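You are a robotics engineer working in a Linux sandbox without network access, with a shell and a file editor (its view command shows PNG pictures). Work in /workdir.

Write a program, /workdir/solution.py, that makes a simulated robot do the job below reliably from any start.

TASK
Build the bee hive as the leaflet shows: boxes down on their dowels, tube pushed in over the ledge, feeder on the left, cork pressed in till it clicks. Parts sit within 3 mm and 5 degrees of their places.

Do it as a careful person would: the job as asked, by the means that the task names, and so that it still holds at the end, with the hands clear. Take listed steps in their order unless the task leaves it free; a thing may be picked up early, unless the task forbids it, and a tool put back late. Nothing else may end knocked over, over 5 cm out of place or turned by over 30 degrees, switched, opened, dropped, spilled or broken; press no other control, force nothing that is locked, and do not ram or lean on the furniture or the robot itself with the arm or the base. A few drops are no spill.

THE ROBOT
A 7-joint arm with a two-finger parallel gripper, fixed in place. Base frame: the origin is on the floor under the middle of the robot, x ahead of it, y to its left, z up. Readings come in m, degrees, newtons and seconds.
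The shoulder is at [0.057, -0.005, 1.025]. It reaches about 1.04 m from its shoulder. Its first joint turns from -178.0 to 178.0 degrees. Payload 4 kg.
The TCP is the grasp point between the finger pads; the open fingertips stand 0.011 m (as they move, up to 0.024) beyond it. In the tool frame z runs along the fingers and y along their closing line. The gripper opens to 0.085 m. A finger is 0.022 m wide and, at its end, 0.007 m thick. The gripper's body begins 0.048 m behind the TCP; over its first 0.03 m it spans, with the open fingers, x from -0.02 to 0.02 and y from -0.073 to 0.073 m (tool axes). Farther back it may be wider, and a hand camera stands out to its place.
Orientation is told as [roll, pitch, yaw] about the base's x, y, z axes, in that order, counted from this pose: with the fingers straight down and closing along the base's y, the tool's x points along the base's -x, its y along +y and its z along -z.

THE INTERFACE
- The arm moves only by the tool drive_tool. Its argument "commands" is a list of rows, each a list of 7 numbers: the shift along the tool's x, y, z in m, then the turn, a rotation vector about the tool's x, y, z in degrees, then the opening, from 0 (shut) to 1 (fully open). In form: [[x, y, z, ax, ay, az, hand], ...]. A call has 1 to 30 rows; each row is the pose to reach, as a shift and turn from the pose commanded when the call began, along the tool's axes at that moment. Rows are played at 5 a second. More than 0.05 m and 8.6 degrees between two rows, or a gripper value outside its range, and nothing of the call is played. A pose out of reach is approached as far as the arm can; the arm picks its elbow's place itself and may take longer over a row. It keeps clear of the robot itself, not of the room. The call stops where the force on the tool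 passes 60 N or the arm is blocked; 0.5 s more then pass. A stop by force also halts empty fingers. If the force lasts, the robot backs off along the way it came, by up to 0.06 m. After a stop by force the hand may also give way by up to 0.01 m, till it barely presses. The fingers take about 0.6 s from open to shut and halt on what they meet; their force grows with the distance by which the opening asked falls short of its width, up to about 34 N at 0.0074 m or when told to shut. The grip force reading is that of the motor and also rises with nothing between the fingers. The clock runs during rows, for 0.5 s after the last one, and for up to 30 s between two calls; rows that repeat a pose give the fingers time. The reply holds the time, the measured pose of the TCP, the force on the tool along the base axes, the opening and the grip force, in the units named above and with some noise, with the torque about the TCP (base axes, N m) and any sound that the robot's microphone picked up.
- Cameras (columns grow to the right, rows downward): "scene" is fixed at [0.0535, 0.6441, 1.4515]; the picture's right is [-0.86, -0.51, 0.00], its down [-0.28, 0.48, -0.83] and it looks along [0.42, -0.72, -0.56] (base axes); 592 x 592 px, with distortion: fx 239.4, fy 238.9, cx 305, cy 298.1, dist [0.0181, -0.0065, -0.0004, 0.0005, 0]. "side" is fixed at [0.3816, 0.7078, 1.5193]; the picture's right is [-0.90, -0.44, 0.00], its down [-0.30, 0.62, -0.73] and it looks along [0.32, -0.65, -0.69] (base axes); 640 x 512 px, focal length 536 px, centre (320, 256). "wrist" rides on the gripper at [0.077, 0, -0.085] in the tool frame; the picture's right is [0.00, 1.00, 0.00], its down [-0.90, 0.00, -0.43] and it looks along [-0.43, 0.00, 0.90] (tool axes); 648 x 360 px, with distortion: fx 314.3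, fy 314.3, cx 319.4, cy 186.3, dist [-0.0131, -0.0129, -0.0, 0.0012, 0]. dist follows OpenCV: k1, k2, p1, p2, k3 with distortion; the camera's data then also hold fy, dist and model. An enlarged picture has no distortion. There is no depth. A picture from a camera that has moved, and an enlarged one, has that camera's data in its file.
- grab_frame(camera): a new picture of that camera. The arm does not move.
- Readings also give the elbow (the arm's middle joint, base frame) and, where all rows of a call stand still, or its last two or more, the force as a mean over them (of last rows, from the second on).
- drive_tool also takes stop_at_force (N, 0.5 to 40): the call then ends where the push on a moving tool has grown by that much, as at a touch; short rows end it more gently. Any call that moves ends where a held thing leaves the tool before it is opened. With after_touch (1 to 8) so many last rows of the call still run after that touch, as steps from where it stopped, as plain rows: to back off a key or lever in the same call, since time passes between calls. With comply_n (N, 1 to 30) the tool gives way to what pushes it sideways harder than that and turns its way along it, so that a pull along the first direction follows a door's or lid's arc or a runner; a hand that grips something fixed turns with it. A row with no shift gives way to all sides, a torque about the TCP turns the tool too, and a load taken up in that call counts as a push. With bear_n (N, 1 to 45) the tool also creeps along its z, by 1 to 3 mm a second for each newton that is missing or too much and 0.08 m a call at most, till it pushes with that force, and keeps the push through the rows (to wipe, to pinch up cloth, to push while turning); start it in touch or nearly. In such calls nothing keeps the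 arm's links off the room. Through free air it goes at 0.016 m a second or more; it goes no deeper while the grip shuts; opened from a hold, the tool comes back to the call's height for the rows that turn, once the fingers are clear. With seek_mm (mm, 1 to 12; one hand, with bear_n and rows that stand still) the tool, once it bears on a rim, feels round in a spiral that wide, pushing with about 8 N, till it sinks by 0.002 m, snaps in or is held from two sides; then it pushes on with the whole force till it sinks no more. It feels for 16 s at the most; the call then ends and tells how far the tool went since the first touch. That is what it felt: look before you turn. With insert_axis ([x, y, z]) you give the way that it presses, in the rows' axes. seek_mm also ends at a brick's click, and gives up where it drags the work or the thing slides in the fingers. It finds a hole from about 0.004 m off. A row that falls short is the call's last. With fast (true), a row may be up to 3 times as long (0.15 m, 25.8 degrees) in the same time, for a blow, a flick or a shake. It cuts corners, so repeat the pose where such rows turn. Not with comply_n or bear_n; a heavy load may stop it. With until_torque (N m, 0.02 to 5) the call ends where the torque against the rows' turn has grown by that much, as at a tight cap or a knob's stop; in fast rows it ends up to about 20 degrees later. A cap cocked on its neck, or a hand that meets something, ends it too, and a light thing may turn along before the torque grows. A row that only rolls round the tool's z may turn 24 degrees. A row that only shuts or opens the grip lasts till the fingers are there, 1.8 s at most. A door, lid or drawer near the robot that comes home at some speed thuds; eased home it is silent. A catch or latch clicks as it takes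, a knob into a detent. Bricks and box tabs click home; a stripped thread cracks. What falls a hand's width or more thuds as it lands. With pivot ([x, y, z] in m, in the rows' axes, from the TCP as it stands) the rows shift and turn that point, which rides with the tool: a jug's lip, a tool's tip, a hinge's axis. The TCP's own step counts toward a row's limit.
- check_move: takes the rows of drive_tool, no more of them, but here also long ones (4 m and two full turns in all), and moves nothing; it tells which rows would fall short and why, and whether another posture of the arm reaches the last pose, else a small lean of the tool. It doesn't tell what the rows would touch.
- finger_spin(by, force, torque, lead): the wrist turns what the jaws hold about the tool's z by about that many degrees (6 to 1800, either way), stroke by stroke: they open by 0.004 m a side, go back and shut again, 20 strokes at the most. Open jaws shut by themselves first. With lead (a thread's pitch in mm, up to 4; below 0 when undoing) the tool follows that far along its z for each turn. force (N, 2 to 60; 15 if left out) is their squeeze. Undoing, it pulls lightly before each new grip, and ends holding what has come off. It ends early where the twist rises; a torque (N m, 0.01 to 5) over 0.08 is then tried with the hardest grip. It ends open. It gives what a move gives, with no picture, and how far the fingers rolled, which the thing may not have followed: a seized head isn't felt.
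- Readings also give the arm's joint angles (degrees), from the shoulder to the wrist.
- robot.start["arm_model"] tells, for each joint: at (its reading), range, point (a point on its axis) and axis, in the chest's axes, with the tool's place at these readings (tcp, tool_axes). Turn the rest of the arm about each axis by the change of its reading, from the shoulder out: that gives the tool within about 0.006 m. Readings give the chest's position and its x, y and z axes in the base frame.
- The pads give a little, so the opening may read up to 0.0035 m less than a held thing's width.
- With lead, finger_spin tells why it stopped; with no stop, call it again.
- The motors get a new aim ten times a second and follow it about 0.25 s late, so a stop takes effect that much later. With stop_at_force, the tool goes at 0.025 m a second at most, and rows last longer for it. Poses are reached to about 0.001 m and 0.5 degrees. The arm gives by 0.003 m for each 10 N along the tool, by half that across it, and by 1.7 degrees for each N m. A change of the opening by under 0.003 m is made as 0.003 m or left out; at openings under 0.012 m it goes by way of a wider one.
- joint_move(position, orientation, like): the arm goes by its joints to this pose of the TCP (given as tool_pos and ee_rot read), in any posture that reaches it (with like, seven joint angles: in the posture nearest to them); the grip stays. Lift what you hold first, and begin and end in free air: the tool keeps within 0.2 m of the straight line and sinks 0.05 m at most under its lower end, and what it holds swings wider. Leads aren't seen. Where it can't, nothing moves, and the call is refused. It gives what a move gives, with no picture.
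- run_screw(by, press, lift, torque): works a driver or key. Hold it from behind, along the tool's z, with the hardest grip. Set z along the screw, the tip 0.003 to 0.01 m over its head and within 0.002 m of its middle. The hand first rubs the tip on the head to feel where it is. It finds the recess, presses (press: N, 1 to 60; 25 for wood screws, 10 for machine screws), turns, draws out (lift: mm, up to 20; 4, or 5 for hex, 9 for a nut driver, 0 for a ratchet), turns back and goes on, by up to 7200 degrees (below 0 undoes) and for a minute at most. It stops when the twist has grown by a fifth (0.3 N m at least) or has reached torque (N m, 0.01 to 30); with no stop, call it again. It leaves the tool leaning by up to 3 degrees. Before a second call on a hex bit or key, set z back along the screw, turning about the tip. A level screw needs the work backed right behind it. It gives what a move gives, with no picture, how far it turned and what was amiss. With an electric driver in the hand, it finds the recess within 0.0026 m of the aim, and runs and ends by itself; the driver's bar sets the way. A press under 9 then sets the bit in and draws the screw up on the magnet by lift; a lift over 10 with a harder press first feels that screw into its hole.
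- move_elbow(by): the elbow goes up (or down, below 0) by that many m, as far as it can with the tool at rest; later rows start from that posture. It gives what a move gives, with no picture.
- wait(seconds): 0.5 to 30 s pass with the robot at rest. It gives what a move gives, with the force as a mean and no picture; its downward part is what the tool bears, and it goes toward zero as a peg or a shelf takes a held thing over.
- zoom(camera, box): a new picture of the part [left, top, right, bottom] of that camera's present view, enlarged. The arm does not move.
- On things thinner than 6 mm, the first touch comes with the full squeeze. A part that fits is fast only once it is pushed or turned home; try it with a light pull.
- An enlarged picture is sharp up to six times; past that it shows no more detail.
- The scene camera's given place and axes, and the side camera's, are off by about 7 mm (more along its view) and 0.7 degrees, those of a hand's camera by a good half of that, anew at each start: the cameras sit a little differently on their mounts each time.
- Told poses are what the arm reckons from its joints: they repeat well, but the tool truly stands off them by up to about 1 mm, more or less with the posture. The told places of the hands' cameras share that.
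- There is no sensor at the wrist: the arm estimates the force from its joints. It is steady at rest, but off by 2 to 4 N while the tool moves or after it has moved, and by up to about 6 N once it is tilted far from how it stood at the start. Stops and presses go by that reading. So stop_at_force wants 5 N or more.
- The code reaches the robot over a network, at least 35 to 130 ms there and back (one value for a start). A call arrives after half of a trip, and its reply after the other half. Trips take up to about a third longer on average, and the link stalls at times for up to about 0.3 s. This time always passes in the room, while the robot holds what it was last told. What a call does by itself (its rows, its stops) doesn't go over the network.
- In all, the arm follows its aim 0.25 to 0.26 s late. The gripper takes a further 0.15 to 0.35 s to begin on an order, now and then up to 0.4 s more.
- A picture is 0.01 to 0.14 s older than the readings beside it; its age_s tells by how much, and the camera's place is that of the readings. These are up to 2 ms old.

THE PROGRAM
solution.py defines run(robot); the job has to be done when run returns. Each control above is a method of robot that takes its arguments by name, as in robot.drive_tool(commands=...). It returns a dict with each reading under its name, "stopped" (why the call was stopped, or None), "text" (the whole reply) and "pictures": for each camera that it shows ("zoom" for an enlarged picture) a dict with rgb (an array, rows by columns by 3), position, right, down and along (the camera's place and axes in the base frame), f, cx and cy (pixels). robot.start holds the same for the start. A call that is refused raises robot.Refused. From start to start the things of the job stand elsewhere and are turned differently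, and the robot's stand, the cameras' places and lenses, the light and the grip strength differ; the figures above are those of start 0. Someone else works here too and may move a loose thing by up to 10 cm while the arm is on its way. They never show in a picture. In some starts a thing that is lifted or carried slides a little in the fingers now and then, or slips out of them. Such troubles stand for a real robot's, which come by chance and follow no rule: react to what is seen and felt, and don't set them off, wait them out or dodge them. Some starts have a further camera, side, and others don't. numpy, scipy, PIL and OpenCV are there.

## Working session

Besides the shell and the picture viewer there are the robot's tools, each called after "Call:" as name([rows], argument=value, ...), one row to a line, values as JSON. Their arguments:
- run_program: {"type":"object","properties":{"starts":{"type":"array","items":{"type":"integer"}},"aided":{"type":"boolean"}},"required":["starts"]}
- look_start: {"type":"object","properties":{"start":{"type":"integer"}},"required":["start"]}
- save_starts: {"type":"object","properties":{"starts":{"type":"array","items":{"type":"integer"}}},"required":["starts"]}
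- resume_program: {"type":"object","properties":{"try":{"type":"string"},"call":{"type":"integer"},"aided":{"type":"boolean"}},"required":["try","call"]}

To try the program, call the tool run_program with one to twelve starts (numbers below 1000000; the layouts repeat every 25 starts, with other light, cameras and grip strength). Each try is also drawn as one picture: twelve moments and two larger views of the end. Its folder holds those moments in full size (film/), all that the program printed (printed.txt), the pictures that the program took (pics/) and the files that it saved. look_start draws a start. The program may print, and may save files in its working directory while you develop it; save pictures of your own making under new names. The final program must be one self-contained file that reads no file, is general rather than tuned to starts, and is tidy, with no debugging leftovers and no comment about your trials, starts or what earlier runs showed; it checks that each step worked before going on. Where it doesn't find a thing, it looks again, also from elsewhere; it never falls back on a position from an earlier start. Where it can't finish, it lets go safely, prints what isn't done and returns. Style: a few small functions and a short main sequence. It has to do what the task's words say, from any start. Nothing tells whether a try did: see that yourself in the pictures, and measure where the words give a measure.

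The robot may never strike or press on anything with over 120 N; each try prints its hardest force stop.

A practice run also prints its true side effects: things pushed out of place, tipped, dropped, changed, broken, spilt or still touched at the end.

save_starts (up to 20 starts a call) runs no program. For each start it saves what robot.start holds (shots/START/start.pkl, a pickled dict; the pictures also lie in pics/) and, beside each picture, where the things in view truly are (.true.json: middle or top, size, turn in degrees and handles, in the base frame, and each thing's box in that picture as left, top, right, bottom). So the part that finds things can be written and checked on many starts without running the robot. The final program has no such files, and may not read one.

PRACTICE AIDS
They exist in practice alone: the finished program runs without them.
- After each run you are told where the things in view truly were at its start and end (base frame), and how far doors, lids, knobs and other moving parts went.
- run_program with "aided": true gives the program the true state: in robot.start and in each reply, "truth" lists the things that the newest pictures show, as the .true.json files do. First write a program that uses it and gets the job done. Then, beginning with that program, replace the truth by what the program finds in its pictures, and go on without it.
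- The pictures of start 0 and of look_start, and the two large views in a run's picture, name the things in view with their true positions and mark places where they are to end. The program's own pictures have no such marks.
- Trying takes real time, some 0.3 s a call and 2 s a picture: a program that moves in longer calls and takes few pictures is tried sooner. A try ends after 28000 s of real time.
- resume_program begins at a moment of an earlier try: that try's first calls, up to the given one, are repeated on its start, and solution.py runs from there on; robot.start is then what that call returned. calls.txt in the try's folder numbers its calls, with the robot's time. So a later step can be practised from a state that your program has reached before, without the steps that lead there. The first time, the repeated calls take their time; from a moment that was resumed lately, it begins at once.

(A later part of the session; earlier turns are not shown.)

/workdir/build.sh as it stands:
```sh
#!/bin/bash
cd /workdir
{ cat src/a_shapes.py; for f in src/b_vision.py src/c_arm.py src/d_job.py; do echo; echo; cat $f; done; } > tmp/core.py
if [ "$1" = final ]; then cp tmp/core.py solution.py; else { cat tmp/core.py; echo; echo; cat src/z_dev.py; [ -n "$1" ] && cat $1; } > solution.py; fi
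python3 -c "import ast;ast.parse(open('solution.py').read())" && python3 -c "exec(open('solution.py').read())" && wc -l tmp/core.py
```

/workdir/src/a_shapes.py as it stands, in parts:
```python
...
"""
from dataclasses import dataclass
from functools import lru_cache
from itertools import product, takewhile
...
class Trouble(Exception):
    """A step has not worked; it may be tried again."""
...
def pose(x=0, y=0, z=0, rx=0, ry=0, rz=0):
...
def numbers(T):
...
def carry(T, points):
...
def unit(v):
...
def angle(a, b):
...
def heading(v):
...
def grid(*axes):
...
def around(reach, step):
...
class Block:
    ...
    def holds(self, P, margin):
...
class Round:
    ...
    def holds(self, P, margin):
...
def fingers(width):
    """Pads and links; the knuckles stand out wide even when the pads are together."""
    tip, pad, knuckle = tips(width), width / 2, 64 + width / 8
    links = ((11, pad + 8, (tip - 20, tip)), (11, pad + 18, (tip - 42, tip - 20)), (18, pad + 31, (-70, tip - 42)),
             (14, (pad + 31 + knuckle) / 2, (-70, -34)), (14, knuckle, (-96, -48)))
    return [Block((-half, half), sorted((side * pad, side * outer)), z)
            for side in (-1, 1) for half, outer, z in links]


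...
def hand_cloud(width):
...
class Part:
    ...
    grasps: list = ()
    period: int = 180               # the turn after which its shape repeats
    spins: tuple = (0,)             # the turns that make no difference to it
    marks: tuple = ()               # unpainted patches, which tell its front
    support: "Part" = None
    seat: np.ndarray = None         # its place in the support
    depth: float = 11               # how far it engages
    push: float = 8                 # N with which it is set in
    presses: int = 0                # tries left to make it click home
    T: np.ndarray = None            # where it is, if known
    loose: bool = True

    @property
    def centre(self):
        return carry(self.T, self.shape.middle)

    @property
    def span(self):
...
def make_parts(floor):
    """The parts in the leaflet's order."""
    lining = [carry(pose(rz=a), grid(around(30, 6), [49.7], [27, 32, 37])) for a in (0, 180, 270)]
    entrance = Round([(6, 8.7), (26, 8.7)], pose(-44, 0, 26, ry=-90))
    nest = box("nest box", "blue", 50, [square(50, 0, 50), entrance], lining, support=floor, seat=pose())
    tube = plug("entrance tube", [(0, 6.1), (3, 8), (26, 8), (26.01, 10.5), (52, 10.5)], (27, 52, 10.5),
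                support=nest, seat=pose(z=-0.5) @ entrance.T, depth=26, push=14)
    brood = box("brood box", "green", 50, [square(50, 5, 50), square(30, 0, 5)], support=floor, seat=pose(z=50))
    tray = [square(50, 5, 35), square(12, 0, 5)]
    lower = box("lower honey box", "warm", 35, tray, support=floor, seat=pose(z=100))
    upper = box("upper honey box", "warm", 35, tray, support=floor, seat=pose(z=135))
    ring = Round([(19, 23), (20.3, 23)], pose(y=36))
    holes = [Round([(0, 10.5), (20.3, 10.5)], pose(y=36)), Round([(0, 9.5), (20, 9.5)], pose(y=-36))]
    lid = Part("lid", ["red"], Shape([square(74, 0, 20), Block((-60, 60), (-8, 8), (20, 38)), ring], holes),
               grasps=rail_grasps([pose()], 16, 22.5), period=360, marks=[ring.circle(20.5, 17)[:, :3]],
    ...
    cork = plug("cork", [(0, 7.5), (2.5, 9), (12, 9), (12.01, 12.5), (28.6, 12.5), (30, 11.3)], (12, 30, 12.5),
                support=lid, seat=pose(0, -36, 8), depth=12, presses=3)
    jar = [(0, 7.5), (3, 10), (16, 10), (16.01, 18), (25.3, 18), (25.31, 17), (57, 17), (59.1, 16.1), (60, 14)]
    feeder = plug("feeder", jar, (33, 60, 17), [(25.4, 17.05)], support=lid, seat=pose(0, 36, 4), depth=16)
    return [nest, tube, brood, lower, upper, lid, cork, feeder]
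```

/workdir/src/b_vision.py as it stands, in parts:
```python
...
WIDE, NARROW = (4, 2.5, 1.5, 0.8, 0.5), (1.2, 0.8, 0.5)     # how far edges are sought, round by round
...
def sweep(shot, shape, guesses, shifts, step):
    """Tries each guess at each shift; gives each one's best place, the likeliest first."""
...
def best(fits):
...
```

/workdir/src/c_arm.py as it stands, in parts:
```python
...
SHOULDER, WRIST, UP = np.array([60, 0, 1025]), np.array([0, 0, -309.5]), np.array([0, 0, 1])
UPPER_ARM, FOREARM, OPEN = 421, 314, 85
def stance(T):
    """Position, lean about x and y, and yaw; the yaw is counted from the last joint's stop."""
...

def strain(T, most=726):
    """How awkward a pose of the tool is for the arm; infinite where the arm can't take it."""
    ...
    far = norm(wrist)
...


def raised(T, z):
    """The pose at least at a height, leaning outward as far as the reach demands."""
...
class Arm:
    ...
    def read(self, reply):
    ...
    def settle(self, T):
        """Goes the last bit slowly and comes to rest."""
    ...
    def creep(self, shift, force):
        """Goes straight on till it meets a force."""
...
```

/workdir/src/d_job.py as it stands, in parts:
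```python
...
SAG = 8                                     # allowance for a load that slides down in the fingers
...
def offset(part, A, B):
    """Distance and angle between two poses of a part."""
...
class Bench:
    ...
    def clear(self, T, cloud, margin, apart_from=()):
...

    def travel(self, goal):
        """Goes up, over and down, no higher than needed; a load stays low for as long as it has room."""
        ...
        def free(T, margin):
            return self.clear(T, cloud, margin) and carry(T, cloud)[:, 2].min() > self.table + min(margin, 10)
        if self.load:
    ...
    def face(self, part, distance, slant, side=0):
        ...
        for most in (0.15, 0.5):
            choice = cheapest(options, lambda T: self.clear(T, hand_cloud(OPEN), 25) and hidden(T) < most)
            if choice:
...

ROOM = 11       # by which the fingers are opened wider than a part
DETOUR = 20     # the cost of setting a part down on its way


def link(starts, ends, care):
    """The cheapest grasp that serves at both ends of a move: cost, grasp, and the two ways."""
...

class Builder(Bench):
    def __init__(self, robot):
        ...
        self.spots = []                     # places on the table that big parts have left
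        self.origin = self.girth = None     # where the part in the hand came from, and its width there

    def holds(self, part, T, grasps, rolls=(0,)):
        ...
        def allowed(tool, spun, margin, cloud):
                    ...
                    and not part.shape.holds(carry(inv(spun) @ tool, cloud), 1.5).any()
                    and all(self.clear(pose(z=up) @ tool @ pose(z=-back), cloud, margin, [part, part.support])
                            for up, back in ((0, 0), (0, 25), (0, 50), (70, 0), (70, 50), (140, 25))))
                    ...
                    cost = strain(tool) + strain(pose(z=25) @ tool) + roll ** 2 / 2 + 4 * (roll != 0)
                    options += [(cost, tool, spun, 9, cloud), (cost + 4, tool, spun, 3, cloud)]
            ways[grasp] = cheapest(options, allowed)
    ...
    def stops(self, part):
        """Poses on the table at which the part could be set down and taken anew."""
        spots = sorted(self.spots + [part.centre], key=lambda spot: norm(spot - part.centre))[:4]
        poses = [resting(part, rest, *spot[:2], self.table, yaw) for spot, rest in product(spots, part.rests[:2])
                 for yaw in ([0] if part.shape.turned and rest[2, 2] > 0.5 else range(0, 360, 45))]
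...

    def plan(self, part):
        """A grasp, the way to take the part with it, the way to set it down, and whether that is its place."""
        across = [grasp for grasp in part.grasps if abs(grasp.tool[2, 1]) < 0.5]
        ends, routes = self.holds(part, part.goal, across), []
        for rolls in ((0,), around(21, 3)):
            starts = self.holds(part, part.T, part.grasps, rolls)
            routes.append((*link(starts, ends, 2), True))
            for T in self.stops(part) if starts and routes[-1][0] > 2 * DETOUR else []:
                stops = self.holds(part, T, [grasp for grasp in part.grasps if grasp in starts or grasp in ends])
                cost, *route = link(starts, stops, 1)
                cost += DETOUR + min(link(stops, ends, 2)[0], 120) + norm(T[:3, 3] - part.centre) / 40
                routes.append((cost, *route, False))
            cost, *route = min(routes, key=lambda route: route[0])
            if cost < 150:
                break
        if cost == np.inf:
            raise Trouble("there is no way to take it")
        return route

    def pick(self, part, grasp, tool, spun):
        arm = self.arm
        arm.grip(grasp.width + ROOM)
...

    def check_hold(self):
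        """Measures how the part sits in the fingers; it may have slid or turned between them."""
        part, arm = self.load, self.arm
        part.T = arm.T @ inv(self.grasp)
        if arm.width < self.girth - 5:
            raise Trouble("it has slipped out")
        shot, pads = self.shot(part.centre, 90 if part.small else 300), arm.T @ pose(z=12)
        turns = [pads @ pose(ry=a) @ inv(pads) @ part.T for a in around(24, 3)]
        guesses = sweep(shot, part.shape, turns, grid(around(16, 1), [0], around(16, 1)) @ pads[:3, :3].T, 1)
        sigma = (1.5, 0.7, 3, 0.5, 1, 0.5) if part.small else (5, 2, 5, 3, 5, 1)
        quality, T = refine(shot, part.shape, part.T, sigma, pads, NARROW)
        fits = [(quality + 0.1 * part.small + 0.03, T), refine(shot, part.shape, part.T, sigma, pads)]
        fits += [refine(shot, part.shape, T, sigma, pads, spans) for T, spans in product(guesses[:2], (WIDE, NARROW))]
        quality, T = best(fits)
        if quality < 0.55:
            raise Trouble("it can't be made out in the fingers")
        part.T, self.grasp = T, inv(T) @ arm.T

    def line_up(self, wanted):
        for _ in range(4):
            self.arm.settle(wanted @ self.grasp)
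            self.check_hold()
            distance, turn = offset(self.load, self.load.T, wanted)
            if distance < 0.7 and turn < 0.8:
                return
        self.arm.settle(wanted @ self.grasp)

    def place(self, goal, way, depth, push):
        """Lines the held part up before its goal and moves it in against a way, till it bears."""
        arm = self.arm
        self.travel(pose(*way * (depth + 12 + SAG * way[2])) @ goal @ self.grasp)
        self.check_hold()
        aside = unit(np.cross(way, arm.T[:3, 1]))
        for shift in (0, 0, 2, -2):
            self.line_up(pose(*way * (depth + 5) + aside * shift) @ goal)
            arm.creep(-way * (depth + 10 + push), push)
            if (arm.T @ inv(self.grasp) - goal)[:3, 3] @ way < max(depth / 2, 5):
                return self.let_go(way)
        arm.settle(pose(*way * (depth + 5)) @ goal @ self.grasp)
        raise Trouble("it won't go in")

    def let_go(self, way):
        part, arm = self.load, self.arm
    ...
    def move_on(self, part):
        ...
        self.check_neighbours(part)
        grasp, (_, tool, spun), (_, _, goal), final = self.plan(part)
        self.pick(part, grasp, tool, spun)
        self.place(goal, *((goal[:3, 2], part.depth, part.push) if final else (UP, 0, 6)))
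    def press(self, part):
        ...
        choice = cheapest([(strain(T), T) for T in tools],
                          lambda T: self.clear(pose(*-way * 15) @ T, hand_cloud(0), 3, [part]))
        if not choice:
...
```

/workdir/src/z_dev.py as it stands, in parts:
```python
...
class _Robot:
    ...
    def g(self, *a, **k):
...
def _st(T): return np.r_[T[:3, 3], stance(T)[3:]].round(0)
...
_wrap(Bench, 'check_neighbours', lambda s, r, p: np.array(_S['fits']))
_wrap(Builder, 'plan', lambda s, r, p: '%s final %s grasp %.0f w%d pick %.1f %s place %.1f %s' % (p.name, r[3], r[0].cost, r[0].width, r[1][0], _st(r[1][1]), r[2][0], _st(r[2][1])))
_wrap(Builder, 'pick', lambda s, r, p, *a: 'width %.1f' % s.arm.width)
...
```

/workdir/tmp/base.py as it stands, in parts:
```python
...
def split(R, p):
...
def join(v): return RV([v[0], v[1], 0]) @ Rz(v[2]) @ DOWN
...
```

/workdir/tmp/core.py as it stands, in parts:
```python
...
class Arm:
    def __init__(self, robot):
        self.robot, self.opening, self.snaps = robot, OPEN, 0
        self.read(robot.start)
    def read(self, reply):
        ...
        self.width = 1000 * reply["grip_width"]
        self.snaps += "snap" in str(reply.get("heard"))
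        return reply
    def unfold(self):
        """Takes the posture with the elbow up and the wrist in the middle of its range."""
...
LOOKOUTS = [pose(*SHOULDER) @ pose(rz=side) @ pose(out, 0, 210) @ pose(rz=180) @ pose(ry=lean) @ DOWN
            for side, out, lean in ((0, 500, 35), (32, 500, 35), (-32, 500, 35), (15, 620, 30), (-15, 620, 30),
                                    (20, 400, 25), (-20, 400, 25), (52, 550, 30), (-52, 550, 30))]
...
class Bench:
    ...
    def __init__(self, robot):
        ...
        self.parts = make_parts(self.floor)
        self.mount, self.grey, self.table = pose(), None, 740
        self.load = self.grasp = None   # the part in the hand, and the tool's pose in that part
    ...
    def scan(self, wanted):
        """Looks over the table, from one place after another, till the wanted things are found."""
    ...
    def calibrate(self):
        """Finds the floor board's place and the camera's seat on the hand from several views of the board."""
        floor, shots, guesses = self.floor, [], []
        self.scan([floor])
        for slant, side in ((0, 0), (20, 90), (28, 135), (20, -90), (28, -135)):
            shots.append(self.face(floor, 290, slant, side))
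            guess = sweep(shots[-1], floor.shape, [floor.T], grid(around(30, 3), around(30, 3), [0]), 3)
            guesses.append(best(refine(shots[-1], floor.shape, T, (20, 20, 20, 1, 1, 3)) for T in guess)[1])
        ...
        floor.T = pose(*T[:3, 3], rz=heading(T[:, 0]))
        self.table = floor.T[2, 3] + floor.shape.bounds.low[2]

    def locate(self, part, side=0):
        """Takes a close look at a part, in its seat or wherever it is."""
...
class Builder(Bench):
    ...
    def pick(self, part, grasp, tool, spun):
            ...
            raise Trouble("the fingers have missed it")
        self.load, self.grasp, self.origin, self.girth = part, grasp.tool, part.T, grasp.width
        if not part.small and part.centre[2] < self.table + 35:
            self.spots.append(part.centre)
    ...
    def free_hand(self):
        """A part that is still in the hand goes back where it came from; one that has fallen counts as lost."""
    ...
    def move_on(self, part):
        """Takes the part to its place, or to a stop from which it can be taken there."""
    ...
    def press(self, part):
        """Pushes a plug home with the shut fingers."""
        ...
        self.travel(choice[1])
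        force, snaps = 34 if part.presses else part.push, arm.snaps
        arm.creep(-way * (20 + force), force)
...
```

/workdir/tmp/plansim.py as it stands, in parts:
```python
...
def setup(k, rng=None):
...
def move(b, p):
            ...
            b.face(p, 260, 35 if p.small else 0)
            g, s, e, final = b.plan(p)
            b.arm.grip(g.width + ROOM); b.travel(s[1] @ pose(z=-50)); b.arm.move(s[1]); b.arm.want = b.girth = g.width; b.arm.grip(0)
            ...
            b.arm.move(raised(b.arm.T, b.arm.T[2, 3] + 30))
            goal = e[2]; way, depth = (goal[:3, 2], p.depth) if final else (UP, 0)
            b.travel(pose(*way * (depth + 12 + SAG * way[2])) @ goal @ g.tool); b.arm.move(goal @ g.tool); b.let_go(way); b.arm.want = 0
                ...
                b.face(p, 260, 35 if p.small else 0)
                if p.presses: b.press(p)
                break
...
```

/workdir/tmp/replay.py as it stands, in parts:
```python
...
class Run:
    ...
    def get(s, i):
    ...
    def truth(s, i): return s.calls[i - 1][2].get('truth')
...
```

View /workdir/tmp/a.png

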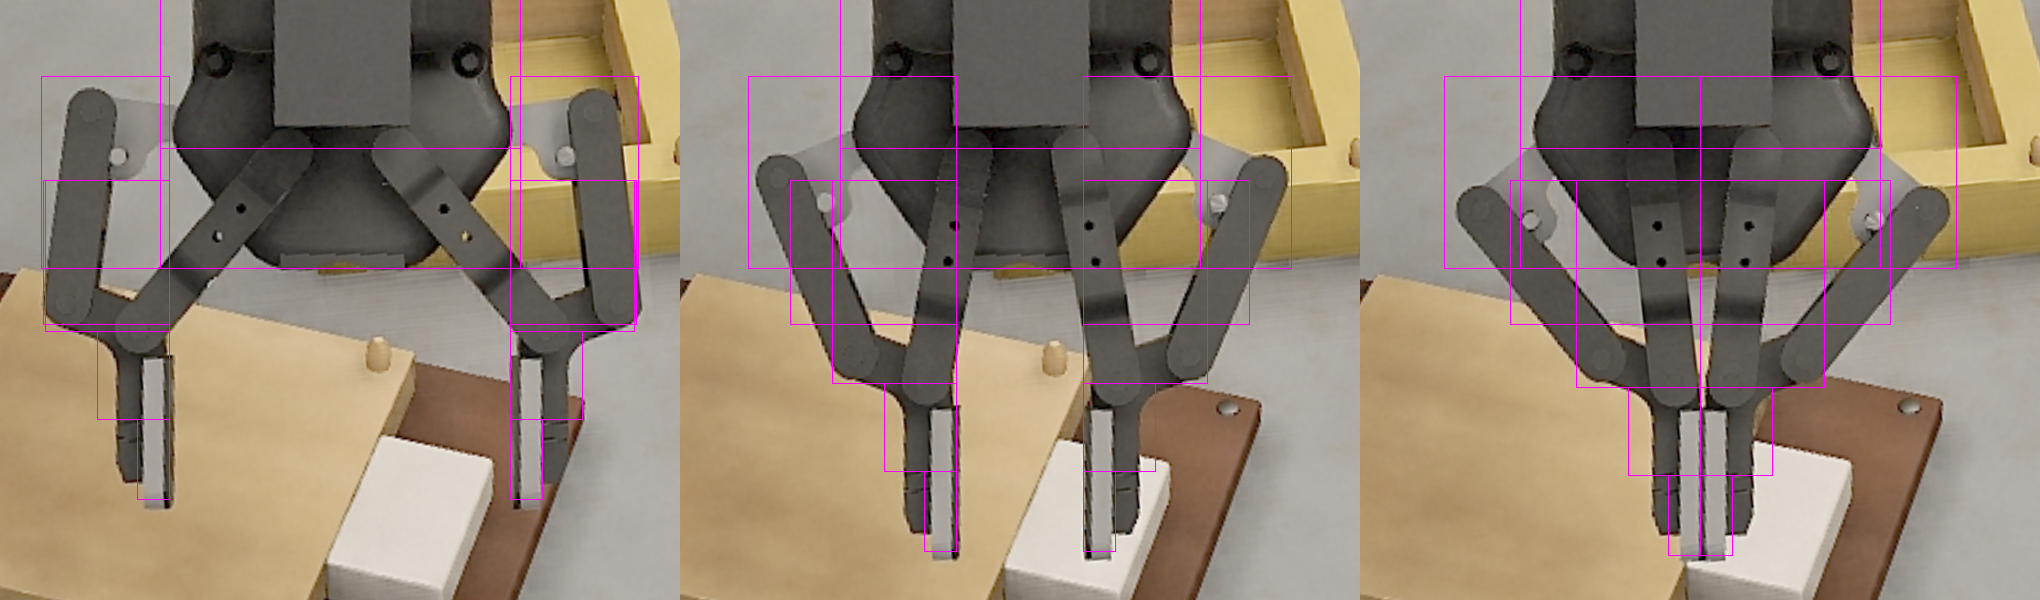

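```bash
cd /workdir; cp -r src tmp/src_v2; python3 - <<'E'
def sub(path, old, new):
    s=open(path).read(); assert s.count(old)==1,(path,old,s.count(old)); open(path,'w').write(s.replace(old,new))
def between(path, a, b, new):
    s=open(path).read(); i=s.index(a); j=s.index(b,i) if b else len(s); open(path,'w').write(s[:i]+new+s[j:])
A,C,D='src/a_shapes.py','src/c_arm.py','src/d_job.py'
sub(A,"((11, pad + 8, (tip - 20, tip)), (11, pad + 18, (tip - 42, tip - 20)),","((11, pad + 7.5, (tip - 5, tip)), (11, pad + 14, (tip - 42, tip - 5)),")
sub(A,"from dataclasses import dataclass\n","from contextlib import suppress\nfrom dataclasses import dataclass\n")
between(C,"def strain(","def raised(",'''def forearm(wrist):
    """The forearm's direction with the elbow up, and the elbow's axis; the wrist is counted from the shoulder."""
    far, hinge = norm(wrist), unit(np.cross(UP, wrist))
    drop = np.arccos(np.clip((far ** 2 + FOREARM ** 2 - UPPER_ARM ** 2) / (2 * far * FOREARM), -1, 1))
    return unit(carry(pose(0, 0, 0, *hinge * np.degrees(drop)), wrist)), hinge


def forearm_cloud(T):
    """Points on the forearm's axis, wherever the arm may put its elbow."""
    wrist = carry(T, WRIST) - SHOULDER
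    axis = wrist - np.outer(np.arange(0, FOREARM, 50), forearm(wrist)[0])
    return np.vstack([carry(pose(*SHOULDER, *unit(wrist) * swivel), axis) for swivel in around(70, 35)])


def strain(T, most=726):
    """How awkward a pose of the tool is for the arm; infinite where the arm can't take it."""
    wrist = carry(T, WRIST) - SHOULDER
    far = norm(wrist)
    if not 300 < far < most or wrist[0] < 100 or T[2, 2] > -0.48:
        return np.inf
    (along, hinge), twist = forearm(wrist), abs(stance(T)[5] - heading(wrist) - 180)
    if np.cross(along, T[:3, 2]) @ hinge < 0.2 or angle(along, T[:3, 2]) > 114 or twist > 160:
        return np.inf
    return (angle(UP, -T[:3, 2]) / 15) ** 2 + (max(far - 690, 0) / 20) ** 2 + (twist / 130) ** 4


''')
sub(D,'''    def travel(self, goal):''','''    def room(self, T, cloud, margin, apart_from=()):
        """Whether the hand and the forearm are clear of things at a pose of the tool."""
        return self.clear(T, cloud, margin, apart_from) and self.clear(pose(), forearm_cloud(T), margin + 50)

    def travel(self, goal):''')
sub(D,"return self.clear(T, cloud, margin) and carry(T, cloud)","return self.room(T, cloud, margin) and carry(T, cloud)")
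sub(D,"lambda T: self.clear(T, hand_cloud(OPEN), 25)","lambda T: self.room(T, hand_cloud(OPEN), 25)")
sub(D,"lambda T: self.clear(pose(*-way * 15) @ T","lambda T: self.room(pose(*-way * 15) @ T")
sub(D,"all(self.clear(pose(z=up) @ tool","all(self.room(pose(z=up) @ tool")
between(D,"def link(","class Builder",'''def link(starts, ends):
    """The cheapest grasp that serves at both ends of a move: cost, grasp, and the two ways."""
    return min(((grasp.cost + starts[grasp][0] + ends[grasp][0], grasp, starts[grasp], ends[grasp])
                for grasp in starts if grasp in ends), key=lambda route: route[0], default=(np.inf,))


''')
sub(D,"        self.origin = self.girth = None ","        self.tried = []                     # poses in which the hand has reached for a part\n        self.origin = self.girth = None ")
sub(D,"""                    options += [(cost, tool""","""                    cost += 12 * sum(norm((T - tool)[:3] * [60, 60, 60, 1]) < 30 for T in self.tried)
                    options += [(cost, tool""")
sub(D,"for spot, rest in product(spots, part.rests[:2])","for rest, spot in product(part.rests[:2], spots)")
between(D,"    def plan(self, part):","    def pick(",'''    def plan(self, part):
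        """A grasp, the way to take the part with it, and the way to set it down: in its place or at a stop."""
        across = [grasp for grasp in part.grasps if abs(grasp.tool[2, 1]) < 0.5]
        ends = {grasp: (cost + grasp.cost, spun, True)
                for grasp, (cost, _, spun) in self.holds(part, part.goal, across).items()}
        starts = self.holds(part, part.T, part.grasps)
        if link(starts, ends)[0] > 2 * DETOUR:
            starts = self.holds(part, part.T, part.grasps, around(21, 3))
        for T in self.stops(part):
            if not starts or link(starts, ends)[0] < 2 * DETOUR:
                break
            stop = self.holds(part, T, part.grasps)
            onward = DETOUR + link(stop, ends)[0] + norm(T[:3, 3] - part.centre) / 40
            ends.update({grasp: (cost + onward, spun, False) for grasp, (cost, _, spun) in stop.items()
                         if cost + onward < ends.get(grasp, [np.inf])[0]})
        cost, *route = link(starts, ends)
        if cost == np.inf:
            raise Trouble("there is no way to take it")
        return route

''')
E
./build.sh; sed -i 's/g, s, e, final = b.plan(p)/g, s, e = b.plan(p); final = e[2]/; s/goal = e\[2\];/goal = e[1];/' tmp/plansim.py
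export OMP_NUM_THREADS=1; (python3 tmp/plansim.py $(seq 0 12) > tmp/p1.txt 2>&1 &  python3 tmp/plansim.py $(seq 13 24) > tmp/p2.txt 2>&1; wait); cat tmp/p1.txt tmp/p2.txt | cut -c1-220
```

```text
1025 tmp/core.py
0 nest 0+0+0, entr 10+0+10, broo 0+2+0, lowe 0+8+6, uppe 0+0+0, lid 0+1+0, cork 10+0+10, feed 2+8+10 | worst 727
1 nest 0+0+1, entr 10+4+10, broo 0+5+6, lowe 0+5+6, uppe 0+0+1, lid 0+1+1, cork 21+2+24 (23s), feed 0+2+2 | worst 715
2 nest 0+0+0, entr 10+0+10, broo 0+0+0, lowe 0+1+1, uppe 0+0+0, lid 0+0+0, cork 10+14+10, feed 0+7+3 | worst 726
3 nest 0+0+1, entr 10+0+10, broo 0+5+0, lowe 0+1+1, uppe 0+0+0, lid 0+2+1, cork 10+0+10, feed 0+2+2 | worst 726
4 nest 0+0+0, entr 10+0+10, broo 0+1+0, lowe 0+5+3, uppe 0+0+0, lid 0+0+0, cork 10+0+10, feed 2+8+10 | worst 727
5 nest 0+0+1, entr 10+0+10, broo 0+0+0, lowe 0+2+1, uppe 0+0+0, lid 0+3+0, cork 21+3+24 (25s), feed 0+2+2 | worst 727
6 nest 0+0+0, entr 10+4+10, broo 0+0+0, lowe 0+0+0, uppe 0+0+0, lid 0+0+0, cork 10+0+10, feed 0+0+0 | worst 720
7 nest 0+0+0, entr 10+0+10, broo 0+0+0, lowe 0+0+0, uppe 0+0+0, lid 0+0+23 VIA0, lid 0+0+0, cork 10+0+10, feed 0+2+2 | worst 717
8 nest 0+0+0, entr 10+0+10, broo 0+1+1, lowe 0+2+2, uppe 0+0+0, lid 0+5+31 VIA0, lid 0+1+1, cork 10+0+10, feed 2+8+10 | worst 728
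9 nest 0+0+0, entr 10+0+10, broo 0+0+0, lowe 0+0+0, uppe 0+0+0, lid 0+1+0, cork 10+0+10, feed 7+13+69 VIA90 (26s), feed 2+33+10 (31s) | worst 721
10 nest 0+0+1, entr 10+0+10, broo 0+0+0, lowe 0+0+0, uppe 0+0+0, lid 0+1+0, cork 21+2+24 (23s), feed 2+10+10 | worst 724
11 nest 0+0+0, entr 10+0+10, broo 0+1+0, lowe 0+3+2, uppe 0+0+0, lid 0+0+0, cork 10+25+10 (24s), feed 0+0+0 | worst 725
12 nest 0+0+0, entr 10+0+10, broo 0+1+1, lowe 0+0+0, uppe 0+0+0, lid 0+3+0, cork 10+0+10, feed 0+7+2 | worst 724
13 nest 0+0+0, entr 10+0+10, broo 0+0+0, lowe 0+0+0, uppe 0+0+0, lid 0+3+1, cork 10+0+10, feed 0+0+0 | worst 724
14 nest 0+0+0, entr 10+0+10, broo 0+0+0, lowe 0+0+0, uppe 0+0+0, lid 0+3+1, cork 10+26+10 (27s), feed 0+0+0 | worst 723
15 nest 0+0+0, entr 10+0+10, broo 0+0+0, lowe 0+0+0, uppe 0+0+0, lid 0+0+0, cork 10+0+10, feed 2+8+10 | worst 717
16 nest 0+0+0, entr 10+0+10, broo 0+0+0, lowe 0+0+0, uppe 0+0+0, lid 0+1+0, cork 10+0+10, feed 0+2+2 | worst 712
17 nest 0+0+0, entr 10+0+10, broo 0+0+0, lowe 0+1+1, uppe 0+0+0, lid 0+53+2, cork 10+0+10, feed 0+0+0 | worst 723
18 nest 0+0+0, entr 10+0+10, broo 0+0+0, lowe 0+2+2, uppe 0+0+0, lid 0+14+1, cork 10+0+10, feed 2+8+10 | worst 718
19 nest 0+0+1, entr 10+0+10, broo 0+2+2, lowe 0+1+1, uppe 0+0+0, lid 0+8+0, cork 10+0+10, feed 2+8+10 | worst 728
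20 nest 0+0+0, entr 10+0+10, broo 0+2+2, lowe 0+8+5, uppe 0+0+0, lid 0+0+0, cork 10+0+10, feed 5+8+37 (26s) | worst 722
21 nest 0+0+0, entr 10+0+10, broo 0+0+0, lowe 0+0+0, uppe 0+0+0, lid 0+3+0, cork 10+12+10, feed 0+0+0 | worst 727
22 nest 0+0+0, entr 10+0+10, broo 0+0+0, lowe 0+1+1, uppe 0+0+0, lid 0+0+0, cork 10+2+10, feed 2+8+10 | worst 721
23 nest 0+0+0, entr 10+0+10, broo 0+0+0, lowe 0+4+3, uppe 0+0+0, lid 0+0+0, cork 10+0+10, feed 2+8+10 | worst 722
24 nest 0+0+0, entr 10+0+10, broo 0+2+1, lowe 0+5+5, uppe 0+0+0, lid 0+2+1, cork 10+0+10, feed 2+8+10 | worst 724
```

```bash
cd /workdir; cat > tmp/t1.py <<'E'
import sys; sys.argv=sys.argv[:1]
exec(open('tmp/plansim.py').read().split("if __name__")[0])
def st(T): return np.r_[T[:3, 3], stance(T)[3:]].round(0)
for k,n in ((17,5),(18,5),(8,5),(11,6),(14,6),(1,6)):
    b=setup(k)
    for p in b.parts[:n]:
        if not p.small: b.spots.append(p.centre)
        p.T=p.goal; p.loose=False
    p=b.parts[n]; g,s,e=b.plan(p)
    print(k,p.name,'F',b.floor.T[:2,3].round(),'at',p.centre.round(),heading(p.T[:,0]).round(),'pick',round(s[0]),st(s[1]),'rel',numbers(inv(s[2]@g.tool)@s[1]).round(),'place',st(e[1]@g.tool),e[2])
E
OMP_NUM_THREADS=1 python3 tmp/t1.py
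```

```text
17 lid F [619. -59.] at [ 632. -531.  759.] -121.0 pick 53 [ 632. -527.  792.  -18.    0.   60.] rel [ 1.  2. -3.  9.  0.  0.] place [616. -59. 989.  -0. -16. 180.] True
18 lid F [631.  91.] at [ 600. -313.  759.] 167.0 pick 14 [ 598. -313.  789.    1.   -8.  -13.] rel [-0. -1. -1. -3.  0.  0.] place [633.  91. 988.   0.   8. 180.] True
8 lid F [628.  88.] at [ 697. -329.  759.] 138.0 pick 5 [ 697. -329.  786.    0.    0.  138.] rel [ 0. -0.  0. -0.  0. -0.] place [ 697. -329.  786.    0.   -0.    0.] False
11 cork F [634.  25.] at [634. 471. 755.] -113.0 pick 25 [633. 470. 780.   4.  -5. 307.] rel [-0. -1. -2. -6.  0.  0.] place [634. -11. 986.   0.   0. 120.] True
14 cork F [580.  34.] at [611. 504. 755.] -118.0 pick 26 [610. 503. 780.   4.  -4. 137.] rel [ 0.  1. -2.  6.  0.  0.] place [580.  -2. 986.   0.   0. 120.] True
1 cork F [724.  49.] at [701. 343. 755.] -43.0 pick 2 [696. 340. 780.   8. -13. 212.] rel [-0. -0.  0. -0. -0.  0.] place [721.   8. 988.  13.  -8. 240.] True
```

```bash
cd /workdir; cat > tmp/ed.py <<'E'
def sub(path, old, new):
    s=open(path).read(); assert s.count(old)==1,(path,old,s.count(old)); open(path,'w').write(s.replace(old,new))
def between(path, a, b, new):
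    s=open(path).read(); i=s.index(a); j=s.index(b,i) if b else len(s); open(path,'w').write(s[:i]+new+s[j:])
A,B,C,D,Z='src/a_shapes.py','src/b_vision.py','src/c_arm.py','src/d_job.py','src/z_dev.py'
E
python3 - <<'E'
exec(open('tmp/ed.py').read())
sub(D,'''        if link(starts, ends)[0] > 2 * DETOUR:
            starts = self.holds(part, part.T, part.grasps, around(21, 3))
        for T in self.stops(part):
            if not starts or link(starts, ends)[0] < 2 * DETOUR:
''','''        for T in self.stops(part):
            if link(starts, ends)[0] < EASY:
''')
sub(D,'''        cost, *route = link(starts, ends)
''','''        if link(starts, ends)[0] > HARD:
            starts = self.holds(part, part.T, part.grasps, around(21, 3))
        cost, *route = link(starts, ends)
''')
sub(D,'''ROOM = 11       # by which the fingers are opened wider than a part
DETOUR = 20     # the cost of setting a part down on its way
''','''ROOM = 11               # by which the fingers are opened wider than a part
DETOUR = 20             # the cost of setting a part down on its way
EASY, HARD = 70, 170    # costs of a route from which on detours, and then skew grasps, are considered
''')
between(D,"    def check_hold(self):","    def let_go(",'''    def check_hold(self):
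        """Measures how the part sits in the fingers; it may have slid down, and a box may have turned."""
        part, arm = self.load, self.arm
        part.T = arm.T @ inv(self.grasp)
        if arm.width < self.girth - 5:
            raise Trouble("it has slipped out")
        shot = self.shot(part.centre, 90 if part.small else 300)
        pads = arm.T @ pose(z=12, ry=heading(-arm.T[2, [2, 0]]))
        swing, aside, sigma = (0, 2, (1, 0.7, 4, 0.2, 0.3, 0.2)) if part.small else (24, 16, (5, 2, 5, 3, 5, 1))
        turns = [pads @ pose(ry=a) @ inv(pads) @ part.T for a in around(swing, 3)]
        guesses = sweep(shot, part.shape, turns, grid(around(aside, 1), [0], around(16, 1)) @ pads[:3, :3].T, 1)
        quality, T = refine(shot, part.shape, part.T, sigma, pads, NARROW)
        fits = [(quality + 0.05, T), refine(shot, part.shape, part.T, sigma, pads)]
        fits += [refine(shot, part.shape, T, sigma, pads, spans) for T, spans in product(guesses[:2], (WIDE, NARROW))]
        quality, T = best(fits)
        if quality < 0.5:
            raise Trouble("it can't be made out in the fingers")
        part.T, self.grasp = T, inv(T) @ arm.T

    def line_up(self, wanted):
        """Corrects the hand till the held part is at a pose; tells whether that has worked."""
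        for _ in range(4):
            tool = wanted @ self.grasp
            if strain(tool, 734) == np.inf or not self.room(tool, hand_cloud(round(self.arm.width)), -1):
                return False
            self.arm.settle(tool)
            self.check_hold()
            error = max(offset(self.load, self.load.T, wanted))
            if error < 0.8:
                break
        return error < 2

    def place(self, goal, way, depth, push):
        """Lines the held part up before its goal and moves it in against a way, till it bears."""
        arm = self.arm
        self.travel(pose(*way * (depth + 12 + SAG * way[2])) @ goal @ self.grasp)
        self.check_hold()
        aside = unit(np.cross(way, arm.T[:3, 1]))
        for shift in (0, 0, 2, -2):
            if not self.line_up(pose(*way * (depth + 5) + aside * shift) @ goal):
                break
            arm.creep(-way * (depth + 10 + push), push)
            if (arm.T @ inv(self.grasp) - goal)[:3, 3] @ way < max(depth / 2, 5):
                return self.let_go(way)
            arm.settle(pose(*way * depth) @ arm.T)
        for top in [part for part in self.parts if not part.small and not part.loose][-1:]:
            top.loose = True
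        raise Trouble("it won't go in")

''')
sub(D,'''        grasp, (_, tool, spun), (_, _, goal), final = self.plan(part)
''','''        grasp, (_, tool, spun), (_, goal, final) = self.plan(part)
        self.tried.append(tool)
''')
sub(Z,"(p.name, r[3], r[0].cost, r[0].width, r[1][0], _st(r[1][1]), r[2][0], _st(r[2][1]))","(p.name, r[2][2], r[0].cost, r[0].width, r[1][0], _st(r[1][1]), r[2][0], _st(r[2][1] @ r[0].tool))")
E
./build.sh
cat > tmp/holdtest.py <<'E'
exec(open('tmp/replay.py').read())
KEY={'entrance tube':'bamboo','cork':'cork','feeder':'syrup'}
class F: start = dict(tool_pos=[.55, 0, 1.23], ee_rot=[0, 35, 180], grip_width=.085)
b=Builder(F); errs={k:[] for k in KEY}
_r=refine; Q=[]
def refine(*a,**k):
    x=_r(*a,**k); Q.append(x[0]); return x
for d in sys.argv[1:]:
    r=Run(d); g=None
    for i in sorted(r.shots):
        m=r.shots[i]
        if m['load'] not in KEY:
            g=None; continue
        ts=[t for t in r.truth(i) or [] if t['name'].startswith(KEY[m['load']])]
        if not ts: continue
        shot,things,m=r.get(i); part=things[m['load']]
        if g is None: g=m['grasp']; e0=carry(m['tool']@inv(g),part.shape.middle)-np.array(ts[0]['centre'])*1000
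        b.arm.T,b.arm.width,b.load,b.grasp,b.girth=m['tool'],m['width'],part,g,0; b.shot=lambda *a:shot; Q.clear()
        try: b.check_hold()
        except Trouble as t: print(d[5:],i,t,max(Q)); continue
        g=b.grasp; e=part.centre-np.array(ts[0]['centre'])*1000; errs[m['load']].append(np.r_[e,max(Q)])
        if norm(e[:2])>1.8 or abs(e[2])>2.2: print(d[5:],i,m['load'],'err',e.round(1),'nominal',e0.round(1),np.array(Q).round(2),'slant %.0f'%angle(-g[:3,2],UP))
for k,v in errs.items(): v=np.array(v); print(k,len(v),'rms',np.sqrt((v[:,:3]**2).mean(0)),'max',abs(v[:,:3]).max(0),'minq',v[:,3].min())
E
OMP_NUM_THREADS=1 python3 tmp/holdtest.py runs/017_* runs/016_*
```

```text
1035 tmp/core.py
017_start20 332 feeder err [-0.8  2.2  0.3] nominal [-1.6  2.2  0.2] [0.71 0.72 0.75 0.74] slant 61
017_start20 335 feeder err [-0.7  2.   0.9] nominal [-1.6  2.2  0.2] [0.73 0.75 0.72 0.73] slant 61
017_start20 340 feeder err [-0.1  1.9  0.6] nominal [-1.6  2.2  0.2] [0.72 0.72 0.7  0.68] slant 61
017_start20 344 feeder err [-0.9  1.6  0.7] nominal [-1.6  2.2  0.2] [0.74 0.74 0.74 0.74] slant 62
017_start4 332 cork err [-0.1  0.4  2.4] nominal [-0.7  0.2  1.3] [0.69 0.63 0.63 0.69] slant 0
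017_start4 336 cork err [ 0.8 -0.   2.7] nominal [-0.7  0.2  1.3] [0.78 0.78 0.78 0.78] slant 0
017_start6 281 feeder err [-0.9 -0.6 -2.2] nominal [ 0.   0.3 -1. ] [0.74 0.74 0.74 0.74] slant 1
017_start7 346 feeder err [-1.3 -1.9 -2.2] nominal [-1.4 -1.9  4.9] [0.37 0.61 0.61 0.61] slant 15
017_start7 348 feeder err [-1.3 -1.4 -2. ] nominal [-1.4 -1.9  4.9] [0.6  0.58 0.6  0.55] slant 15
017_start7 350 feeder err [-2.  -1.3 -2.2] nominal [-1.4 -1.9  4.9] [0.57 0.46 0.59 0.59] slant 15
017_start7 352 feeder err [-1.7 -0.6 -2.4] nominal [-1.4 -1.9  4.9] [0.59 0.64 0.63 0.6 ] slant 15
017_start7 354 feeder err [-1.5 -1.  -2.4] nominal [-1.4 -1.9  4.9] [0.57 0.56 0.56 0.57] slant 15
017_start7 358 feeder err [-2.3 -1.7 -2. ] nominal [-1.4 -1.9  4.9] [0.58 0.58 0.59 0.58] slant 15
017_start7 360 feeder err [-1.8 -0.7 -1.8] nominal [-1.4 -1.9  4.9] [0.57 0.59 0.6  0.6 ] slant 15
017_start7 363 feeder err [-1.9 -0.8 -2.5] nominal [-1.4 -1.9  4.9] [0.59 0.58 0.51 0.53] slant 15
017_start7 400 feeder err [-1.7 -1.2 -1.2] nominal [-1.2 -0.4 -0.3] [0.71 0.72 0.72 0.71] slant 15
017_start9 289 cork err [0.4 0.4 2.3] nominal [ 0.8 -0.3  0.8] [0.78 0.72 0.66 0.73] slant 0
016_start0 273 feeder err [ 1.5 -1.  -1.9] nominal [ 0.4 -0.3 -0.3] [0.49 0.9  0.9  0.66] slant 30
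016_start20 226 cork err [0.9 0.3 2.3] nominal [-0.5 -0.1  1.3] [0.66 0.66 0.68 0.66] slant 0
entrance tube 31 rms [0.69 0.63 0.99] max [1.24 1.33 2.13] minq 0.6585365853658537
cork 88 rms [0.67 0.71 1.09] max [1.23 1.52 2.71] minq 0.5189873417721519
feeder 38 rms [1.11 1.17 1.4 ] max [2.28 2.15 2.45] minq 0.5655737704918032
```

```bash
cd /workdir; for v in "17 0" "16.6 0" "16.6 -0.6" "16.2 -0.8"; do set -- $v; sed -e "s/^class F:/_mp=make_parts\ndef make_parts(f):\n    ps=_mp(f); r,h=$1,$2; ps[-1].shape=Shape([Round([(0, 7.5), (3, 10), (16, 10), (16.01, 18), (25.3, 18), (25.31, r), (57+h, r), (59.1+h, r-.9), (60+h, r-3)])],rings=[(25.4,r+.05)]); return ps\nclass F:/; s/KEY={.*}/KEY={'feeder':'syrup'}/; s/if norm(e\[:2\])>1.8 or abs(e\[2\])>2.2/if 0/; s/'max',/'mean',v.mean(0),'max',/" tmp/holdtest.py > tmp/t2.py; echo $v; OMP_NUM_THREADS=1 python3 tmp/t2.py runs/017_* runs/016_* runs/013_*; done
```

```text
17 0
feeder 42 rms [1.07 1.12 1.34] mean [-0.64  0.05 -0.49  0.72] max [2.28 2.15 2.45] minq 0.5655737704918032
16.6 0
feeder 42 rms [0.85 1.18 1.3 ] mean [-0.39  0.36  0.79  0.76] max [1.75 2.46 3.25] minq 0.6065573770491803
16.6 -0.6
feeder 42 rms [0.88 1.54 1.59] mean [-0.34  0.63  1.14  0.78] max [1.67 3.21 3.99] minq 0.5819672131147541
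16.2 -0.8
feeder 42 rms [0.97 2.02 2.65] mean [-0.13  1.02  1.78  0.69] max [1.93 4.06 5.88] minq 0.5403726708074534
```

```bash
cd /workdir; grep -ho "heard: [a-z ,;]*" runs/01[3-7]*/log.txt | sort | uniq -c; python3 - <<'E'
exec(open('tmp/ed.py').read())
sub(A,"(25.31, 17), (57, 17), (59.1, 16.1), (60, 14)]","(25.31, 16.8), (57, 16.8), (59.1, 16), (60, 14)]")
sub(A,"[(25.4, 17.05)]","[(25.4, 16.85)]")
sub(A,"""    presses: int = 0                # tries left to make it click home
""","""    clicks: bool = False            # whether it has to be pressed till it clicks
    presses: int = 0                # how often it has been pressed
""")
sub(A,"depth=12, presses=3)","depth=12, clicks=True)")
sub(C,"self.robot, self.opening, self.snaps = robot, OPEN, 0","self.robot, self.opening, self.heard_click = robot, OPEN, False")
sub(C,'self.snaps += "snap" in str(reply.get("heard"))','self.heard_click |= "snap" in str(reply.get("heard"))')
sub(D,"self.mount, self.grey, self.table = pose(), None, 740","self.mount, self.grey, self.table, self.calibrated = pose(), None, 740, False")
sub(D,"""        floor, shots, guesses = self.floor, [], []
        self.scan([floor])
""","""        floor, shots, guesses = self.floor, [], []
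        floor.T = None
        self.arm.unfold()
        self.scan([floor])
""")
sub(D,"        self.table = floor.T[2, 3] + floor.shape.bounds.low[2]\n","        self.table, self.calibrated = floor.T[2, 3] + floor.shape.bounds.low[2], True\n")
between(D,"        force, snaps = 34",None,'''        force = 34 if part.clicks and not arm.heard_click else part.push
        arm.creep(-way * (20 + force), force)
        arm.move(choice[1], step=10)
        part.presses += 1

    def advance(self, part, side):
        """Takes a close look at a part, and does the next thing that it needs."""
        self.free_hand()
        self.locate(part, side)
        distance, turn = offset(part, part.T, part.goal)
        tolerance = 4 if part.presses else 1.5 if part.small else 3
        unlatched = part.clicks and not self.arm.heard_click and part.presses < 3
        if distance < tolerance and turn < 3.5 and not unlatched:
            part.loose = False
        elif part.small and distance < part.depth - 2 and turn < 7:
            self.press(part)
        else:
            self.move_on(part)

    def withdraw(self):
        """Sets down what may still be in the hand, and lifts the hand clear."""
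        with suppress(Trouble, self.robot.Refused):
            self.free_hand()
        with suppress(Trouble, self.robot.Refused):
            if self.load:
                self.arm.creep(-UP * (self.arm.T[2, 3] - self.table), 8)
                self.let_go(UP)
            self.travel(LOOKOUTS[0])


def run(robot):
    builder, setbacks = Builder(robot), 0
    for _ in range(70):
        part = next((part for part in builder.parts if part.loose), None)
        if part is None or setbacks > 7:
            break
        try:
            if not builder.calibrated:
                builder.calibrate()
            builder.advance(part, (0, 0, 60, -60)[setbacks % 4])
            setbacks = 0
        except (Trouble, robot.Refused) as trouble:
            print(f"{part.name}: {trouble}")
            setbacks += 1
    builder.withdraw()
    undone = [part.name for part in builder.parts if part.loose] + ["the cork's click"] * (not builder.arm.heard_click)
    print("Not done: " + ", ".join(undone) if undone else "The hive is built.")
''')
sub(D,"        self.load, self.grasp, self.origin, self.girth = part, grasp.tool, part.T, grasp.width\n","        self.load, self.grasp, self.origin, self.girth, part.presses = part, grasp.tool, part.T, grasp.width, 0\n")
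E
./build.sh; sed -i 's/if p.presses: b.press(p)/if p.clicks: b.press(p)/' tmp/plansim.py
export OMP_NUM_THREADS=1; (timeout 560 python3 tmp/plansim.py 17 18 $(seq -f d%g 0 19) > tmp/p1.txt 2>&1 & timeout 560 python3 tmp/plansim.py 9 20 $(seq -f d%g 20 39) > tmp/p2.txt 2>&1; wait); cat tmp/p1.txt tmp/p2.txt | cut -c1-200
```

```text
     11 heard: snap 
      1 heard: thud
      5 heard: thud 
1047 tmp/core.py
17 nest 0+0+0, entr 10+0+10, broo 0+0+0, lowe 0+1+1, uppe 0+0+0, lid 0+53+2, cork 10+0+10, feed 0+0+0 | worst 723
18 nest 0+0+0, entr 10+0+10, broo 0+0+0, lowe 0+2+2, uppe 0+0+0, lid 0+0+24 VIA0, lid 0+0+0, cork 10+0+10, feed 2+8+10 | worst 718
0 [-85. -39. 208.] tilt 90 yaw 293 feed 5+20+23
1 [ 81.   6. 202.] tilt 90 yaw 112 cork 19+12+142 VIA90 (17s), cork 34+33+43 (21s)
2 [-74. 355. -12.] tilt 90 yaw 216 feed 7+0+65 VIA90 (32s), feed 2+33+10
3 [-98. 349.   0.] tilt 0 yaw 34 feed 0+0+0
4 [  9. 438. -15.] tilt 180 yaw 219 cork 30+10+182 VIA90 (23s), cork 0+0+110 VIA90 (26s), cork 7+33+49 VIA0 (25s), cork 10+0+10
5 [125. 203. -15.] tilt 180 yaw 19 cork 30+9+174 VIA90 (27s), cork 0+0+110 VIA90 (25s), cork 7+33+49 VIA0 (23s), cork 10+0+10
6 [-56. 128. -18.] tilt 90 yaw 355 cork 13+0+115 VIA90 (27s), cork 11+8+74 VIA0 (31s), cork 10+0+10
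7 [160. 336. -12.] tilt 90 yaw 108 feed 9+16+71 VIA90 (24s), feed 2+33+10
8 [88. 46. -8.] tilt 90 yaw 313 cork FAIL there is no way to take it
9 [-35. 111. -15.] tilt 180 yaw 258 cork 30+8+173 VIA90 (21s), cork 0+0+110 VIA90 (24s), cork 7+33+49 VIA0 (23s), cork 10+0+10
10 [-109.  363.  -15.] tilt 180 yaw 185 cork 31+32+124 VIA90 (22s), cork 11+8+73 VIA0 (20s), cork 10+0+10
11 [  5. 247. -20.] tilt 90 yaw 53 entr 13+8+46 VIA90, entr 10+4+10
12 [179.  37. -18.] tilt 90 yaw 126 cork 4+4+118 VIA90 (20s), cork 13+18+64 VIA0 (20s), cork 10+0+10
9 nest 0+0+0, entr 10+0+10, broo 0+0+0, lowe 0+0+0, uppe 0+0+0, lid 0+1+0, cork 10+0+10, feed 13+5+74 VIA90 (21s), feed 5+8+37 | worst 721
20 nest 0+0+0, entr 10+0+10, broo 0+2+2, lowe 0+8+5, uppe 0+0+0, lid 0+0+0, cork 10+0+10, feed 5+8+37 | worst 722
20 [ 60.  78. 208.] tilt 90 yaw 26 feed 6+2+74 VIA90 (12s), feed 2+33+10
21 [ 46. 302. -18.] tilt 90 yaw 227 cork 0+0+113 VIA90 (23s), cork 7+33+49 VIA0 (28s), cork 10+0+10
22 [ 88. 168. -15.] tilt 0 yaw 200 cork 21+2+24
23 [143.  43. -20.] tilt 90 yaw 258 entr 13+2+51 VIA90, entr 10+4+10
24 [-32. 233. -18.] tilt 90 yaw 203 cork 0+0+109 VIA90 (20s), cork 7+33+49 VIA0 (21s), cork 10+0+10
25 [-190.   50.  -15.] tilt 0 yaw 1 cork 10+0+10
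26 [ 24. 263.   0.] tilt 180 yaw 63 feed 6+33+112 VIA90 (17s), feed 7+0+69 VIA90 (24s), feed 2+33+10
27 [118. -55. -20.] tilt 90 yaw 106 entrance tube FAIL there is no way to take it
28 [155. 331. -15.] tilt 180 yaw 18 cork 30+14+185 VIA90 (17s), cork 0+0+110 VIA90 (24s), cork 7+33+49 VIA0 (26s), cork 10+0+10
29 [  7. 205.   0.] tilt 0 yaw 47 feed 0+0+0
30 [148. 106. -20.] tilt 90 yaw 144 entr 21+14+45 VIA90 (12s), entr 10+0+10
31 [-164.  283.  -15.] tilt 180 yaw 244 cork 31+33+118 VIA90 (33s), cork 7+33+49 VIA0 (31s), cork 10+0+10
32 [ 33. 132.   0.] tilt 0 yaw 247 feed 0+0+0
33 [ 32. 403. -12.] tilt 90 yaw 212 feed 5+8+37
34 [-54. 172. -20.] tilt 90 yaw 328 entr 10+1+10
35 [ -5. 188. -20.] tilt 90 yaw 35 entrance tube FAIL there is no way to take it
36 [-35. 396. -15.] tilt 0 yaw 246 cork 10+0+10
37 [-14. 440. -20.] tilt 90 yaw 66 entr 19+5+49 VIA90, entr 10+1+10
38 [-42. 138. -18.] tilt 90 yaw 336 cork 4+6+113 VIA90 (24s), cork 7+33+49 VIA0 (26s), cork 10+0+10
39 [119.  17. -12.] tilt 90 yaw 240 feed 19+19+68 VIA90 (22s), feed 2+32+10
```

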